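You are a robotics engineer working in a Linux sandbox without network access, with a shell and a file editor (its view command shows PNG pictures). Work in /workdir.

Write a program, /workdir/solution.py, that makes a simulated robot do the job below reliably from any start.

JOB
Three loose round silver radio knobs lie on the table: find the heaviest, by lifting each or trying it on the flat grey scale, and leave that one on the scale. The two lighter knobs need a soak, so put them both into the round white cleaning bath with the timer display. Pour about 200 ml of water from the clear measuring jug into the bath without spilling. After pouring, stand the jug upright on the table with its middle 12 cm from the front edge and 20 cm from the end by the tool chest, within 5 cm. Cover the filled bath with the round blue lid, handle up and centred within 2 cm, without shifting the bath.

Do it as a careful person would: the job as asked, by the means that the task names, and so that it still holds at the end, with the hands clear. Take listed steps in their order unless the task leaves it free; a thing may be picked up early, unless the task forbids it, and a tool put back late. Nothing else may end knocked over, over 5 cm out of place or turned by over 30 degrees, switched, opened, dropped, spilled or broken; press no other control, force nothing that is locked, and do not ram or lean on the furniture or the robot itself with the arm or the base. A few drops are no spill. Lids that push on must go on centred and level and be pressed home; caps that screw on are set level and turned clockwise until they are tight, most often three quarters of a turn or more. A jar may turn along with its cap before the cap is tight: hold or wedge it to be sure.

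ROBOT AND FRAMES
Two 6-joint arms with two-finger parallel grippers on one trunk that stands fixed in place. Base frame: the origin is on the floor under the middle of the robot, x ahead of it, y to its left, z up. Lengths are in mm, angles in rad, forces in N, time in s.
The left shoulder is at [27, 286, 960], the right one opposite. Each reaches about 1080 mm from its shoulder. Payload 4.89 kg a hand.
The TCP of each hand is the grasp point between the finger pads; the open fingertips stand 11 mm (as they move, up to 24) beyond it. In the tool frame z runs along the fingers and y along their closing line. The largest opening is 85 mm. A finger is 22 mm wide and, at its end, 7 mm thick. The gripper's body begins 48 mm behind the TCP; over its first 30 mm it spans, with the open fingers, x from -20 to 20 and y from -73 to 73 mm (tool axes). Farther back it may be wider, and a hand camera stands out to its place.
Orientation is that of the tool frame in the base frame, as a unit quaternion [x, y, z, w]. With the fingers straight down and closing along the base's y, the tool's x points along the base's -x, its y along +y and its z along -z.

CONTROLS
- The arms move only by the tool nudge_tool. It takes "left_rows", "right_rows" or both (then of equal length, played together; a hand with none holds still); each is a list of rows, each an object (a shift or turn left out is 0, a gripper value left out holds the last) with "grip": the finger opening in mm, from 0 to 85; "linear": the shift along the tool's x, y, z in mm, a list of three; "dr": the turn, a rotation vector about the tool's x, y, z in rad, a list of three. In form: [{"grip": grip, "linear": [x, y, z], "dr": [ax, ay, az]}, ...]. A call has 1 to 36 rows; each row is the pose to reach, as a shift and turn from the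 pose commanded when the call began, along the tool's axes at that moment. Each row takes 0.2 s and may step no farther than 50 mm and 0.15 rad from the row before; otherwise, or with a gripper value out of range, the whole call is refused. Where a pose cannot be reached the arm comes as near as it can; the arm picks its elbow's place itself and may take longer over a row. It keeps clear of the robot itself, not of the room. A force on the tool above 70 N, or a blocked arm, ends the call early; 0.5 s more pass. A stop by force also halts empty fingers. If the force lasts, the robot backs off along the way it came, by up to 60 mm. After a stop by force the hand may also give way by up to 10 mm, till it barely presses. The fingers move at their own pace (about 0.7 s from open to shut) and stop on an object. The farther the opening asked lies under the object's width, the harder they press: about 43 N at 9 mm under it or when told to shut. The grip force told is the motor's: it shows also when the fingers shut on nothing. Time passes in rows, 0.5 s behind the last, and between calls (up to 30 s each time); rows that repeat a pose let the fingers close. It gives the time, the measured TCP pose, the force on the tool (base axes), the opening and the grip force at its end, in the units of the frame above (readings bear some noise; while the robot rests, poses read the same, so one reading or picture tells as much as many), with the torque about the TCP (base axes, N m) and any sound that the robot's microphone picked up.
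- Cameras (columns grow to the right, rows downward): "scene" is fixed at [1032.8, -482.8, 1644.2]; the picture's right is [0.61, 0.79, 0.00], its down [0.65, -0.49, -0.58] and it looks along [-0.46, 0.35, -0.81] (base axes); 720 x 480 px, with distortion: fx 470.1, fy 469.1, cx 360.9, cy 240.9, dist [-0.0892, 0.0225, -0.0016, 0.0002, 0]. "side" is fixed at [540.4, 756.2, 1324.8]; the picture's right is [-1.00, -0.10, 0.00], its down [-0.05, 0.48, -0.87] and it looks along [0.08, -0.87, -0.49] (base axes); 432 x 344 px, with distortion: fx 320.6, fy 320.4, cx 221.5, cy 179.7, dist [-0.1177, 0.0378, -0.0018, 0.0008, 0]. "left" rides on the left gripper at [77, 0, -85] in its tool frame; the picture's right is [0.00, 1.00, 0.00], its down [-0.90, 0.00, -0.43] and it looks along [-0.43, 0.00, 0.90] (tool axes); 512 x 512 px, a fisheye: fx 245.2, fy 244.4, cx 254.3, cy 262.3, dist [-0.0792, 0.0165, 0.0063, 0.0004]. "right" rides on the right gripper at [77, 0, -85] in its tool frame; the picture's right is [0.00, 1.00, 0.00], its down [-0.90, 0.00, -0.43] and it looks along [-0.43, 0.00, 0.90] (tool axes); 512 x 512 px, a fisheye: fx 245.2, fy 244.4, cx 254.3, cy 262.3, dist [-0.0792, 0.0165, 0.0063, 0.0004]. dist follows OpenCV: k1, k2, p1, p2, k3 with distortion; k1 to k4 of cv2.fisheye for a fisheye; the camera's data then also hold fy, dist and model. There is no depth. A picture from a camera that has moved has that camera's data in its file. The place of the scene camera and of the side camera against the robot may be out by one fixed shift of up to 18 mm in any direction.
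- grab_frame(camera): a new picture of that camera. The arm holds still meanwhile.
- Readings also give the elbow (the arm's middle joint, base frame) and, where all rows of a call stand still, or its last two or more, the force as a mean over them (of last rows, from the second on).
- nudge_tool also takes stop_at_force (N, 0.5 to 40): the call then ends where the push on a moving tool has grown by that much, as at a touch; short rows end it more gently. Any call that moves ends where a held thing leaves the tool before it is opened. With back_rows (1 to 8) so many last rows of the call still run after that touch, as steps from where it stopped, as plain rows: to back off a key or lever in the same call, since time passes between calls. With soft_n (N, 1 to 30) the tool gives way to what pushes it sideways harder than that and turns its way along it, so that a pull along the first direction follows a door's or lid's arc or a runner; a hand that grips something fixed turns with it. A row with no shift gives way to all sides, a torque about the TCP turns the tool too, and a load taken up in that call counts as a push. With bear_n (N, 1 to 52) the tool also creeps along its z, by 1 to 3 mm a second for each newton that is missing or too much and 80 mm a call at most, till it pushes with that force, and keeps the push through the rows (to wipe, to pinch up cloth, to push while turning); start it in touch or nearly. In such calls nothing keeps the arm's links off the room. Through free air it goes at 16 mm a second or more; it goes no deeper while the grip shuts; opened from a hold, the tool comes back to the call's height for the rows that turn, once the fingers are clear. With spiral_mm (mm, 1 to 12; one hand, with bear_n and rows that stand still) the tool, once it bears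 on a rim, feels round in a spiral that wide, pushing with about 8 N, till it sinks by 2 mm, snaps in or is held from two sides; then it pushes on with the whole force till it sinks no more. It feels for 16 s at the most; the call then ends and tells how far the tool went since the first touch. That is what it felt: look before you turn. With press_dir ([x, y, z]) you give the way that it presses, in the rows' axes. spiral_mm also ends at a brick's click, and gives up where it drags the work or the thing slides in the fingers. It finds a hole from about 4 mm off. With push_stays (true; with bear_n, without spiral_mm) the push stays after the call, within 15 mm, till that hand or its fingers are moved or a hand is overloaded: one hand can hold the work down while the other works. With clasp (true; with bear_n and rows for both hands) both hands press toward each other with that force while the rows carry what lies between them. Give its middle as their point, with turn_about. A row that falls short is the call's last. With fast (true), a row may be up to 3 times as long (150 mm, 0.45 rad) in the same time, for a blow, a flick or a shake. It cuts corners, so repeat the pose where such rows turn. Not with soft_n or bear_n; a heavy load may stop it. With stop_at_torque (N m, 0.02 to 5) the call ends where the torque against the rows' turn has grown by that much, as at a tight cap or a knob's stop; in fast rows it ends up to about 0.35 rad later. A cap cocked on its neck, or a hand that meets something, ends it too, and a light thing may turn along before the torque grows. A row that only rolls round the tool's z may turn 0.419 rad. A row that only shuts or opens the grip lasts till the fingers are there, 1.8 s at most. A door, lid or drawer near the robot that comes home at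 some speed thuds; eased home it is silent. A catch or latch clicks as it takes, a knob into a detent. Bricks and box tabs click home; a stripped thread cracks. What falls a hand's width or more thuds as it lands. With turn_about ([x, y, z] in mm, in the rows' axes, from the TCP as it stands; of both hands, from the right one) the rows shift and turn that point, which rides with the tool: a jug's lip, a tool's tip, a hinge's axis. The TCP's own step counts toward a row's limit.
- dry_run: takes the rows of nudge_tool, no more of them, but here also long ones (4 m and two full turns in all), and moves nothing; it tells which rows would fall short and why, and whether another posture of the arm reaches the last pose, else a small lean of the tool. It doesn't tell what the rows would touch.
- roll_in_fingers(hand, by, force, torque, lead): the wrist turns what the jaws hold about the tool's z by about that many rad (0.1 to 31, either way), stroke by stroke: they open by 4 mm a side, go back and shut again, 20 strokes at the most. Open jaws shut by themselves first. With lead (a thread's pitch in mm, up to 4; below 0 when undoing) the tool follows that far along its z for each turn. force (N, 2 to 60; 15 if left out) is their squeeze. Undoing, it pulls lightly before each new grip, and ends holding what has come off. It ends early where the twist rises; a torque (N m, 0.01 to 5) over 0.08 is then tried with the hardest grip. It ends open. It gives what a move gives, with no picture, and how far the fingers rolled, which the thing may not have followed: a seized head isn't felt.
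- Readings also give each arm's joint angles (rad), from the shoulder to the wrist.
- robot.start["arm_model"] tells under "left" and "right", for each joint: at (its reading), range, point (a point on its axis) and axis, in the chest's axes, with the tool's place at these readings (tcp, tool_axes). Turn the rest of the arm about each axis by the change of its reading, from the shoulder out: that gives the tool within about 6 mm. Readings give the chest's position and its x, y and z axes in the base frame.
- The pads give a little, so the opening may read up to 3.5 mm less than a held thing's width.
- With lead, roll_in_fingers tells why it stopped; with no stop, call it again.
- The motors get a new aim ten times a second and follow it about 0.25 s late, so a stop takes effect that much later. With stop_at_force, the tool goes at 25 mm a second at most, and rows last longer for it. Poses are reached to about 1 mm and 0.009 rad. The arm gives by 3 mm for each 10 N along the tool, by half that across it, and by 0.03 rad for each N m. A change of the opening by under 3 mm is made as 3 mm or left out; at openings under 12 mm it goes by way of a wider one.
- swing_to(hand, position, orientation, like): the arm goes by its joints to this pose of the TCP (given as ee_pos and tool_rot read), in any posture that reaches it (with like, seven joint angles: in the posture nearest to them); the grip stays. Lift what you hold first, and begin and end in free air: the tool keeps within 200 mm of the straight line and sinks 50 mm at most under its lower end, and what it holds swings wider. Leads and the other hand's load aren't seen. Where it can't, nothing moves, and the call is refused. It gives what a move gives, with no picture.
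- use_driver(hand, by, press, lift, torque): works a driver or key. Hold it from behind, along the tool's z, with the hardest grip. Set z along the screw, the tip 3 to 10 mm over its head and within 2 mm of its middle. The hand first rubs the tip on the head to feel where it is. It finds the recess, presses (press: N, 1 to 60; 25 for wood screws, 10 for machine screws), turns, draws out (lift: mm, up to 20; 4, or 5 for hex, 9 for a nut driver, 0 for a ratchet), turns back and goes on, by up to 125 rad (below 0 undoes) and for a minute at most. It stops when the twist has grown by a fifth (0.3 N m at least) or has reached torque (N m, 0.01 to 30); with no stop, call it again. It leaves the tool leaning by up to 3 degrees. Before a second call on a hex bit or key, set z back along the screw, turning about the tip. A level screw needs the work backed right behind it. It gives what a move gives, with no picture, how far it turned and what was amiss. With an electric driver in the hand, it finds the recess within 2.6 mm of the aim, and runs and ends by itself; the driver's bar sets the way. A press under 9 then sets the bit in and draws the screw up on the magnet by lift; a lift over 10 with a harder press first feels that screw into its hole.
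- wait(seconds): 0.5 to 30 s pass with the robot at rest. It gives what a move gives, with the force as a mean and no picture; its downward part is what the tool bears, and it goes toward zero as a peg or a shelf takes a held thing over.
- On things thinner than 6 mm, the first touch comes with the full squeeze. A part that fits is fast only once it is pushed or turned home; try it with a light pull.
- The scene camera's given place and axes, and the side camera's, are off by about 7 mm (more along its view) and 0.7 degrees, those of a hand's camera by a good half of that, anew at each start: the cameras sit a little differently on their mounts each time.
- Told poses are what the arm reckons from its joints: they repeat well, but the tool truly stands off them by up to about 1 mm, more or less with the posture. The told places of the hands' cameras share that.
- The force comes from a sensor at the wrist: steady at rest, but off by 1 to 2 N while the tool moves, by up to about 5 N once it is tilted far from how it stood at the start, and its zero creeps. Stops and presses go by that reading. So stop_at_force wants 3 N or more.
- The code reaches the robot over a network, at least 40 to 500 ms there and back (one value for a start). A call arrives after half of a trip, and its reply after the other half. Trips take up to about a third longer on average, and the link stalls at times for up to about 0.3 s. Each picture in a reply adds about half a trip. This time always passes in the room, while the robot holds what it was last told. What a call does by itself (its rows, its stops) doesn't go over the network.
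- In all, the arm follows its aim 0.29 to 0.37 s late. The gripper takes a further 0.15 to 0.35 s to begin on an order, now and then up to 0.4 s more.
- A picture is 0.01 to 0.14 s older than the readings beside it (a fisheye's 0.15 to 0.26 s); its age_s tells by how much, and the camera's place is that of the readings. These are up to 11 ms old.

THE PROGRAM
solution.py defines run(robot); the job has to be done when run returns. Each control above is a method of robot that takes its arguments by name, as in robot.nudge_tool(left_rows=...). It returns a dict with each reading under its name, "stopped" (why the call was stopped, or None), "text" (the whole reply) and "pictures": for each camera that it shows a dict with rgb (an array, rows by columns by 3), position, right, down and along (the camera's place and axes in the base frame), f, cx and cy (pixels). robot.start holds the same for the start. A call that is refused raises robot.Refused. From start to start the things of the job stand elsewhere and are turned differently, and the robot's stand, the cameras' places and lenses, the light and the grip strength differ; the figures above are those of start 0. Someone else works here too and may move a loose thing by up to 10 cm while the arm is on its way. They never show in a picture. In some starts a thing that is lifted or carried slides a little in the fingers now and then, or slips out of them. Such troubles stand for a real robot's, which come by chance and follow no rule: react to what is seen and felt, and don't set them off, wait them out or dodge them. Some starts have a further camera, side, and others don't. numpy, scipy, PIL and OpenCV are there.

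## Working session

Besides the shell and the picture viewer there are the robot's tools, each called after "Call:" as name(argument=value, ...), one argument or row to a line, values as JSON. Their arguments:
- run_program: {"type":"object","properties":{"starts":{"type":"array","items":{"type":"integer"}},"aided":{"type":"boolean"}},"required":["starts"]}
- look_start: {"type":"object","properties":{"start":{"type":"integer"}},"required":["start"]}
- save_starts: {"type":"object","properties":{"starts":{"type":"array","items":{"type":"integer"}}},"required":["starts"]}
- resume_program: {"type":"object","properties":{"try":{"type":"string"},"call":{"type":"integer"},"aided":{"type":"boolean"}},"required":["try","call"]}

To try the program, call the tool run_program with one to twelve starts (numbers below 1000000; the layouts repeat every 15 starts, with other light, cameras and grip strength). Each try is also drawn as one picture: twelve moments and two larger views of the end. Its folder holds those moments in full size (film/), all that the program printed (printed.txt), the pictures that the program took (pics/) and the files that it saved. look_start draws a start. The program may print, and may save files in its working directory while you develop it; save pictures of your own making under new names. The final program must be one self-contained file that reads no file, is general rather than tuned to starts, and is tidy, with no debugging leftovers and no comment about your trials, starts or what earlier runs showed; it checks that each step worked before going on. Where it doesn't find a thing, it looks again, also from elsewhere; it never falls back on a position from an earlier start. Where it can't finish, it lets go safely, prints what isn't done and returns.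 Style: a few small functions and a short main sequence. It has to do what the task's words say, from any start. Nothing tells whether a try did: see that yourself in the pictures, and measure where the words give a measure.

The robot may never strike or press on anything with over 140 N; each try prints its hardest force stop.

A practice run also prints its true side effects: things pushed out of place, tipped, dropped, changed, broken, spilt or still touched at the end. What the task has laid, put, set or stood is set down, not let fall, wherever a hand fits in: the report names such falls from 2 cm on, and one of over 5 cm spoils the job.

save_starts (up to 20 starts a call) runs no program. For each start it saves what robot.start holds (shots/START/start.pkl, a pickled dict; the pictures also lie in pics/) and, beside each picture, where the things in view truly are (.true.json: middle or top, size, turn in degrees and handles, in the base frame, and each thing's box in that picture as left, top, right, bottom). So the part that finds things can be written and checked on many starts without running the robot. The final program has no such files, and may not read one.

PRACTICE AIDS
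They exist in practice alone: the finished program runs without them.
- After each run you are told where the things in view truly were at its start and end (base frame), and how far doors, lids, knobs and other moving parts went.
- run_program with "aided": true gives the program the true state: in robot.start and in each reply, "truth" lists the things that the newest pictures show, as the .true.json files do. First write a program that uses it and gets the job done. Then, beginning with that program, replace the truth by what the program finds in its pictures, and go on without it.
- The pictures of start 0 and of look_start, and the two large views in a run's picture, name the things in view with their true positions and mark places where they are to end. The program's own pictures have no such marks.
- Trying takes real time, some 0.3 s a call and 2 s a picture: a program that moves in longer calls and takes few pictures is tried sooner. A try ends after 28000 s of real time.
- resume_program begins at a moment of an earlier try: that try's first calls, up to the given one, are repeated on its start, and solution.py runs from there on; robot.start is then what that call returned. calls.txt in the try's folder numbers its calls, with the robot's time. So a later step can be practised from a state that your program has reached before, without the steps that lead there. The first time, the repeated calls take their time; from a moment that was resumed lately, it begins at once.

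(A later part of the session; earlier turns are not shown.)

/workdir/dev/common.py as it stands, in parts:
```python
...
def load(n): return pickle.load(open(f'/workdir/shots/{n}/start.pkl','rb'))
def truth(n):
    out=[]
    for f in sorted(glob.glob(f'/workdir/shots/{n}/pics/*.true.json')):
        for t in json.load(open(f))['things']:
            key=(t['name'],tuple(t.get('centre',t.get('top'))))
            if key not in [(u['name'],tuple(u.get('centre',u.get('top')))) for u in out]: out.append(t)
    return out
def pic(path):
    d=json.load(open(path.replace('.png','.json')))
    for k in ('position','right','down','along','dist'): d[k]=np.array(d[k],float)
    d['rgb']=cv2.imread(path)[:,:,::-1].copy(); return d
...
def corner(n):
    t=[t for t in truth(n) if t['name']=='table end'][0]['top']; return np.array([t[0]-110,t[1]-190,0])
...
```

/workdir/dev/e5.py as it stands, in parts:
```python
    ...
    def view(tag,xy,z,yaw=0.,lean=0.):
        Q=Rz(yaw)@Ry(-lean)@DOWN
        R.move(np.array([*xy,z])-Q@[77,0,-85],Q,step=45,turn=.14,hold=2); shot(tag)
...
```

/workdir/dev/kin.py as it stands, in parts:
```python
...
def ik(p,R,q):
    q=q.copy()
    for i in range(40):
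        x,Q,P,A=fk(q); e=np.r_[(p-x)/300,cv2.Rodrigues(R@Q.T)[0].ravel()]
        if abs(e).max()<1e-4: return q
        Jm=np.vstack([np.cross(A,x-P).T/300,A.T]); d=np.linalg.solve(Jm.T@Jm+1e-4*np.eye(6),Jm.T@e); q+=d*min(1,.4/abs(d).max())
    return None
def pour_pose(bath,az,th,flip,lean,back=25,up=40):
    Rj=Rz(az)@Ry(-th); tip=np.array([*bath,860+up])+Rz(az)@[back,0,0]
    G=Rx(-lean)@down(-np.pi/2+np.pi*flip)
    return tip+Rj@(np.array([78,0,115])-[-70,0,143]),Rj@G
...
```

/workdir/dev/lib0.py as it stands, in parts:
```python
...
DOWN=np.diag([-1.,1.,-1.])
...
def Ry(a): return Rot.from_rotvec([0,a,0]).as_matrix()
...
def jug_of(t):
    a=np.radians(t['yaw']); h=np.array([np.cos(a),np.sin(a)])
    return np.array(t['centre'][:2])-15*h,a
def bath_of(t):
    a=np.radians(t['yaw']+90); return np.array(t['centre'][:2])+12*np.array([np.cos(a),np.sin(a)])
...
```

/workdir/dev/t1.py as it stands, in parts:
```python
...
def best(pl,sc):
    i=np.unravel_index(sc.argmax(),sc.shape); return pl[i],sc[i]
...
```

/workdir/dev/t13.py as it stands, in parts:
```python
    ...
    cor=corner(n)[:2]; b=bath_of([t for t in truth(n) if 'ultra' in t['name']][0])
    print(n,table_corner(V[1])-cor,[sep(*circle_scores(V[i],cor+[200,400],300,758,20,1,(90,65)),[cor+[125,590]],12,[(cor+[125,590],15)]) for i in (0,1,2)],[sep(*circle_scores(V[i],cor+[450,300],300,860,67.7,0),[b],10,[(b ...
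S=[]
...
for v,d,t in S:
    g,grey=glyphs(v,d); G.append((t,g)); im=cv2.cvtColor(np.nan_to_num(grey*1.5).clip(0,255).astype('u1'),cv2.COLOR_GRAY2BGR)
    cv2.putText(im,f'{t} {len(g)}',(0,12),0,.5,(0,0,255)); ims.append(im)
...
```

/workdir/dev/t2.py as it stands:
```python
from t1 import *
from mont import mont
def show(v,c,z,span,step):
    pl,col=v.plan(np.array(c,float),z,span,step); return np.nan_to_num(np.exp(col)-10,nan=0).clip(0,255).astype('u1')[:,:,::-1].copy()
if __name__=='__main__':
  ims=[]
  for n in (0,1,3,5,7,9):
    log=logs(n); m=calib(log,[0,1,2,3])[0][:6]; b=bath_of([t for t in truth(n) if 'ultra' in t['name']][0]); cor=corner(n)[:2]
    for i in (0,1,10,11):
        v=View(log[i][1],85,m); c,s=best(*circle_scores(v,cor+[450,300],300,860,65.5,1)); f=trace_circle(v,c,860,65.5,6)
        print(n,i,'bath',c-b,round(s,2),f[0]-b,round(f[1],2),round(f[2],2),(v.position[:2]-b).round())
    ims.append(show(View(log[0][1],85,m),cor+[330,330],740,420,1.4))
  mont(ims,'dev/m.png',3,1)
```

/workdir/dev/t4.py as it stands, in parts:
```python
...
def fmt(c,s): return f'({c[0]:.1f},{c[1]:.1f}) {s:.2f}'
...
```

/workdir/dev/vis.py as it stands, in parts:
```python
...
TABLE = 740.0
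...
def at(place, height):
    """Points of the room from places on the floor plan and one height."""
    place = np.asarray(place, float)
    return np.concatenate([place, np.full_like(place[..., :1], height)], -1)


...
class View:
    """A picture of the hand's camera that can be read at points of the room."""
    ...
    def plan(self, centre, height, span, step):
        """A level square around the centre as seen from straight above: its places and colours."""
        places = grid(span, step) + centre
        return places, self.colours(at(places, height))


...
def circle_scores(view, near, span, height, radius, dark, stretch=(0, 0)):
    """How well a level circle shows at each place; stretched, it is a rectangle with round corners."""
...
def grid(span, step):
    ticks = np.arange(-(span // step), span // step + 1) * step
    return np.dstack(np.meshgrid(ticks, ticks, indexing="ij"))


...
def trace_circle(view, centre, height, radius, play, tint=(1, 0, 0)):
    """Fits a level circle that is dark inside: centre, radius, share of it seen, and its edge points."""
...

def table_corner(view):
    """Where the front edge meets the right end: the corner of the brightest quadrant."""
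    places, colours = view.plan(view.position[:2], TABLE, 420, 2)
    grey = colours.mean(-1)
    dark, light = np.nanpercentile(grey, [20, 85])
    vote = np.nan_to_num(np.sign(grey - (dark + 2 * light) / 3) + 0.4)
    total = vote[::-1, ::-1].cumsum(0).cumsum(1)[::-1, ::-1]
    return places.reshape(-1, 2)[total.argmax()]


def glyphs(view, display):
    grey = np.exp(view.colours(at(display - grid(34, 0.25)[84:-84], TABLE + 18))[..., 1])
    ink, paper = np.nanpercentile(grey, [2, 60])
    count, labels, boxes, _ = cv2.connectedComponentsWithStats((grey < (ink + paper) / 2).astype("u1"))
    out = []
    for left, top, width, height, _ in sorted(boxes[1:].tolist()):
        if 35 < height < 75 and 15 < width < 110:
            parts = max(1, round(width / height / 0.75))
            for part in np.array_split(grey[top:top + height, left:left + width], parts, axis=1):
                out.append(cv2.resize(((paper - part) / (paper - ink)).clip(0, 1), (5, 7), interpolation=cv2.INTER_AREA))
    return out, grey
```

View /workdir/dev/m.png

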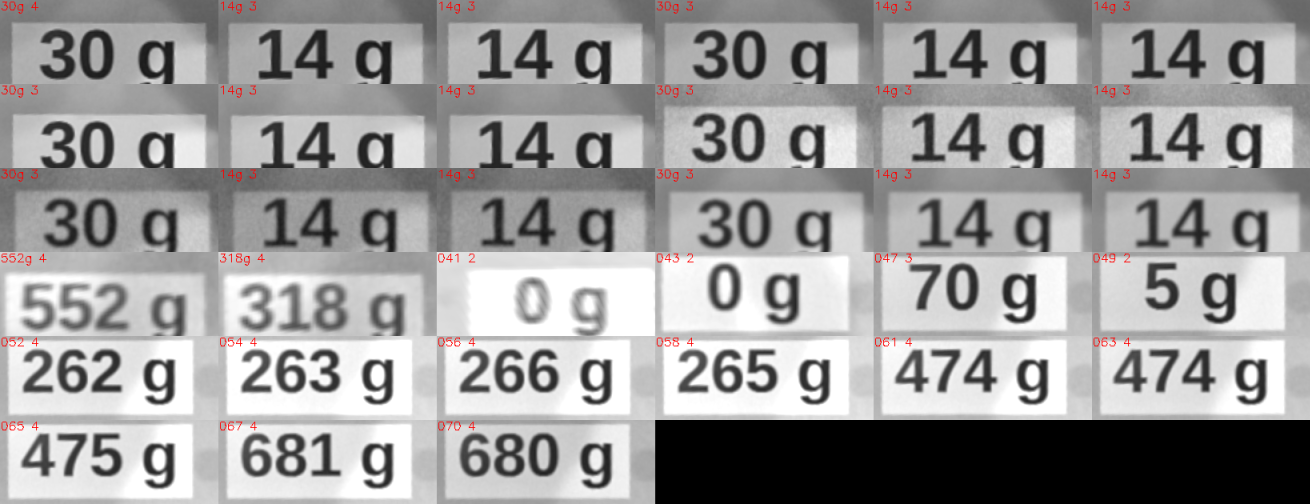

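```bash
cd /workdir && python3 - <<'E'
s=open('dev/vis.py').read()
i=s.index('def table_corner')
s=s[:i]+'''def table_corner(view):
    """Where the two longest dark-to-light lines cross: the table's front edge and its right end."""
    places, colours = view.plan(view.position[:2], TABLE, 420, 2)
    grey = colours.mean(-1)
    row, column = (np.nansum((image[4:] - image[:-4]).clip(-0.3, 0.3), 1).argmax() + 2 for image in (grey, grey.T))
    return places[row, column]


def display_scores(view, near, span):
    """How well the scale's display shows at each place: a small green oblong on a plain ground."""
    places, colours = view.plan(near, TABLE + 18, span + 45, 1)
    green = cv2.blur(np.nan_to_num(colours @ [-0.5, 1, -0.5]), (3, 3))
    green = np.tanh((cv2.morphologyEx(green, cv2.MORPH_TOPHAT, np.ones((41, 41))) / 0.07) ** 2)
    inner, outer = (cv2.boxFilter(green, -1, size, normalize=False) for size in ((57, 23), (81, 41)))
    return places, inner / (57 * 23) - (outer - inner) / (81 * 41 - 57 * 23)


def glyphs(view, display):
    grey = np.exp(view.colours(at(display - grid(27, 0.25)[66:-66], TABLE + 18))[..., 1])
    ink, paper = np.nanpercentile(grey, [2, 60])
    count, labels, boxes, _ = cv2.connectedComponentsWithStats((grey < (ink + paper) / 2).astype("u1"))
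    out = []
    for left, top, width, height, _ in sorted(boxes[1:].tolist()):
        if 35 < height and 15 < width:
            parts = max(1, round(width / height / 0.75))
            for part in np.array_split(grey[top:top + height, left:left + width], parts, axis=1):
                out.append(cv2.resize(((paper - part) / (paper - ink)).clip(0, 1), (5, 7), interpolation=cv2.INTER_AREA))
    return out, grey
'''
open('dev/vis.py','w').write(s)
s=open('dev/t13.py').read()
s=s.replace("circle_scores(V[i],cor+[200,400],300,758,20,1,(90,65)),[cor+[125,590]],12,[(cor+[125,590],15)]) for i in (0,1,2)],[sep(*circle_scores(V[i],cor+[450,300],300,860,67.7,0),[b],10,[(b,10)]) for i in (0,10)]","display_scores(V[i],cor+[200,400],300),[cor+[42,590]],12,[(cor+[42,590],45)]) for i in (1,2,4,6)]")
s=s.replace("    g,grey=glyphs(v,d)","    d0=d; d,s=best(*display_scores(v,d,40)); print(fmt(d-d0,s),end=' ')\n    g,grey=glyphs(v,d)")
open('dev/t13.py','w').write(s)
E
python3 dev/t13.py 2>&1 | tail -12
```

```text
[[1.0, 6.0], [-212.0, 12.0], [-219.0, -2.0], [-159.0, 4.0], [-205.0, 3.0], [242.0, 7.0], [-166.0, 2.0], [283.0, -6.0], [2.0, 4.0], [8.0, 4.0], [-1.0, -0.0], [280.0, 6.0], [-158.0, -0.0], [-195.0, 6.0], [-219.0, 6.0], [-200.0, 5.0], [-213.0, 7.0], [7.0, 13.0], [-166.0, 8.0], [-2.0, 6.0]]
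0 [5.06 9.24] ['(-1.7,0.9) 0.72 /0.46', '(-1.3,-0.1) 0.77 /0.48', '(9.0,-3.3) 0.00 /0.43', '(-0.6,-0.9) 0.71 /0.47']
1 [8.18 9.45] ['(-1.8,0.1) 0.69 /0.70', '(-1.3,0.2) 0.77 /0.46', '(-9.0,7.0) 0.00 /0.51', '(-1.9,-0.1) 0.68 /0.44']
3 [ 5.17 10.59] ['(-3.9,-0.0) 0.70 /0.61', '(-3.6,-0.6) 0.76 /0.47', '(-2.3,-5.3) 0.59 /0.40', '(-3.5,0.1) 0.60 /0.43']
5 [ 5.17 11.46] ['(-2.0,-0.9) 0.70 /0.52', '(-1.4,-0.1) 0.73 /0.47', '(-9.0,-3.3) 0.00 /0.55', '(3.2,-9.6) 0.21 /0.45']
7 [4.72 6.86] ['(-2.5,-1.9) 0.68 /0.50', '(-2.6,-1.1) 0.71 /0.46', '(-1.6,8.6) 0.00 /0.52', '(-1.9,0.2) 0.66 /0.43']
9 [0.54 4.14] ['(-2.2,-1.0) 0.68 /0.82', '(-2.1,-1.7) 0.75 /0.61', '(-9.4,-2.6) 0.00 /0.46', '(-2.0,-3.0) 0.64 /0.65']
(-6.0,0.0) 0.75 (-6.0,0.0) 0.76 (-6.0,0.0) 0.75 (-6.0,1.0) 0.77 (-6.0,0.0) 0.78 (-6.0,1.0) 0.79 (-9.0,0.0) 0.77 (-9.0,0.0) 0.78 (-9.0,0.0) 0.79 (-6.0,1.0) 0.77 (-6.0,1.0) 0.76 (-6.0,1.0) 0.78 (-6.0,-2.0) 0.77 (-6.0,-1.0) 0.78 (-6.0,-1.0) 0.78 (-7.0,-1.0) 0.78 (-7.0,-1.0) 0.79 (-7.0,-1.0) 0.79 (-7.0,0.0) 0.64 (-7.0,0.0) 0.62 (-4.0,-5.0) 0.69 (0.0,3.0) 0.82 (0.0,3.0) 0.80 (0.0,3.0) 0.81 (0.0,3.0) 0.79 (0.0,3.0) 0.79 (0.0,3.0) 0.78 (0.0,3.0) 0.77 (0.0,3.0) 0.78 (0.0,3.0) 0.79 (0.0,3.0) 0.79 (0.0,3.0) 0.79 (0.0,3.0) 0.78 
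```

View /workdir/dev/m.png

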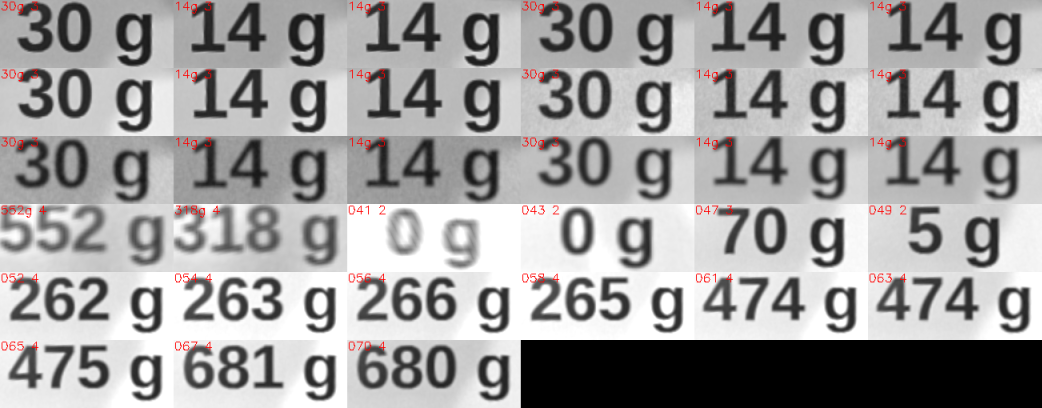

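```bash
cd /workdir && cat > dev/t14.py <<'E'
import pickle,numpy as np,cv2
G=pickle.load(open('dev/glyphs.pkl','rb'))
names=dict(zip('041 043 047 049 052 054 056 058 061 063 065 067 070'.split(),'0 0 70 5 262 263 266 265 474 474 475 681 680'.split()))
S=[(c,g) for t,gs in G for c,g in zip(names[t]+'g' if t in names else t,gs)]
def ev(T):
    m=[]
    for c,g in S:
        s={k:np.corrcoef(g.ravel(),t.ravel())[0,1] for k,t in T.items()}; own=s.pop(c); m.append((round(own-max(s.values()),2),c,max(s,key=s.get),round(own,2)))
    return [tuple(map(str,x)) for x in sorted(m)[:3]],min(x[3] for x in m)
for font in (0,2):
  for th in (10,14):
    T={}
    for c in '0123456789g':
        im=cv2.putText(np.zeros((160,120),'u1'),c,(20,100),font,3,255,th); x,y,w,h=cv2.boundingRect(im); T[c]=cv2.resize(im[y:y+h,x:x+w],(5,7),interpolation=cv2.INTER_AREA)
    print(font,th,ev(T))
T={c:np.mean([g for k,g in S if k==c],0) for c in '012345678g'}; T['9']=T['6'][::-1,::-1]
print(ev(T))
for c in '0123456789g': print(f'    "{c}": "'+' '.join(''.join(str(int(round(v*9))) for v in r) for r in T[c])+'",')
E
python3 dev/t14.py
```

```text
0 10 ([('-0.77', '1', '2', '-0.29'), ('-0.72', '1', '2', '-0.24'), ('-0.7', '1', '2', '-0.24')], np.float64(-0.29))
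0 14 ([('-0.64', '1', '2', '-0.13'), ('-0.59', '1', '2', '-0.07'), ('-0.57', '1', '2', '-0.07')], np.float64(-0.13))
2 10 ([('-0.57', '1', '2', '-0.03'), ('-0.52', '1', '2', '0.02'), ('-0.51', '1', '2', '0.05')], np.float64(-0.03))
2 14 ([('-0.47', '1', '2', '0.09'), ('-0.42', '1', '2', '0.13'), ('-0.42', '1', '2', '0.15')], np.float64(0.09))
([('0.09', 'g', '9', '0.84'), ('0.24', '0', '9', '0.85'), ('0.25', 'g', '9', '0.96')], np.float64(0.84))
    "0": "27772 66166 84048 84048 84048 66276 27872",
    "1": "26820 54820 02820 02820 02820 12831 77877",
    "2": "26773 54156 00066 01572 16720 57211 78777",
    "3": "37772 54166 00265 02772 10157 75158 37773",
    "4": "00581 02782 06382 35182 74484 55585 00181",
    "5": "57563 64000 66541 55476 00048 53167 47772",
    "6": "16773 56143 74331 77476 74048 66157 16773",
    "7": "67787 11166 00282 01750 03810 06700 07500",
    "8": "26672 65066 56275 37673 74057 75157 37773",
    "9": "37761 75166 84047 67477 13347 34165 37761",
    "g": "38657 75048 83038 85048 38668 22047 37673",
```

```bash
cd /workdir && cat > dev/k3.py <<'E'
from kin import *
def lim(z,lean):
    q=np.array([-.14,.3,1.4,1.5,1.57,0.]); r=600
    while True:
        q2=ik(np.array([60+r,-420,z]),Ry(-lean)@DOWN,q)
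        if q2 is None: return r
        q=q2; r+=2
for z in (765,820,890,925,960,1000,1050,1100): print(z,[lim(z,l) for l in (0,.1,.2,.3)])
def vol(th,lip=-66,z0=3):
    z=np.linspace(z0,145,300); r=48.27+.057*z
    x=np.clip((lip+(145-z)/np.tan(th))/r,-1,1)
    return np.trapezoid(r*r*(np.pi/2+np.arcsin(x)+x*np.sqrt(1-x*x)),z)/1000
print([(t,round(vol(np.radians(t)))) for t in range(35,85,5)])
for n in (1,2,0):
    b=bath_of([t for t in truth(n) if 'ultra' in t['name']][0]); rad=np.arctan2(b[1]+420,b[0]-60)
    for da in (.3,0,-.2,-.4):
      out=[]
      for th,back,up in [(0,-200,170),(35,-60,135),(35,0,90),(40,0,78),(45,0,68),(50,5,56),(60,15,40),(70,20,28)]:
        for extra in range(-60,100,5):
            q=AT.copy(); q[5]=1.5; q[:4]=[rad-.14,.8,.9,1.7+np.radians(th)]
            if ik(*pour_pose(b+extra*np.array([np.cos(rad),np.sin(rad)]),rad+da,np.radians(th),0,0,back,up),q) is None: break
        out.append(extra)
      print(n,da,out)
E
python3 dev/k3.py
cat > dev/t15.py <<'E'
from t4 import *
from common import pic
j,ja=jug_of([t for t in truth(11) if 'jug' in t['name']][0]); pan=corner(11)[:2]+[143,590]
for f,c,z0 in (('005',j,740),('007',j,740),('020',pan,758),('135',pan,758)):
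    v=View(pic(f'runs/005_start11/pics/{f}_right.png'),75,np.zeros(6))
    o=[]
    for h in range(20,70,4):
        cc,r,q,_=trace_circle(v,c,z0+h,48.27+.057*h,5); o.append((round(q,2),h,fmt(cc-c,r)))
    print(f,sorted(o)[-3:])
E
python3 dev/t15.py
```

```text
765 [926, 950, 974, 994]
820 [922, 946, 970, 992]
890 [910, 936, 960, 984]
925 [902, 928, 954, 978]
960 [892, 918, 944, 970]
1000 [878, 906, 932, 958]
1050 [858, 886, 914, 942]
1100 [834, 864, 892, 920]
[(35, 796), (40, 715), (45, 625), (50, 521), (55, 403), (60, 290), (65, 192), (70, 109), (75, 46), (80, 7)]
1 0.3 [15, 25, -20, 0, 20, 35, 60, 80]
1 0 [20, 25, -20, 0, 20, 35, 60, 80]
1 -0.2 [15, 25, -25, 0, 20, 35, 55, 80]
1 -0.4 [15, 20, -20, 0, 15, 30, 50, 70]
2 0.3 [15, 25, -20, 0, 20, 35, 60, 80]
2 0 [20, 25, -20, 0, 20, 35, 60, 80]
2 -0.2 [20, 25, -20, 0, 20, 35, 55, 80]
2 -0.4 [15, 20, -20, 0, 20, 30, 50, 70]
0 0.3 [55, 60, 15, 40, 60, 75, 95, 95]
0 0 [55, 65, 15, 40, 60, 75, 95, 95]
0 -0.2 [55, 60, 15, 35, 60, 70, 95, 95]
0 -0.4 [50, 60, 15, 35, 55, 70, 90, 95]
005 [(0.81, 68, '(-0.2,-3.1) 49.97'), (0.82, 20, '(-0.9,-3.7) 48.61'), (0.82, 52, '(5.5,2.5) 53.61')]
007 [(0.66, 60, '(3.3,-0.4) 52.06'), (0.67, 56, '(5.6,1.9) 53.59'), (0.67, 64, '(0.9,-2.6) 50.55')]
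020 [(0.58, 64, '(0.6,-4.4) 50.08'), (0.59, 60, '(3.9,-2.2) 51.57'), (0.61, 56, '(6.2,-0.1) 53.06')]
135 [(0.68, 32, '(3.8,-3.2) 49.35'), (0.71, 28, '(5.7,-1.5) 50.60'), (0.72, 20, '(7.7,2.0) 51.74')]
```

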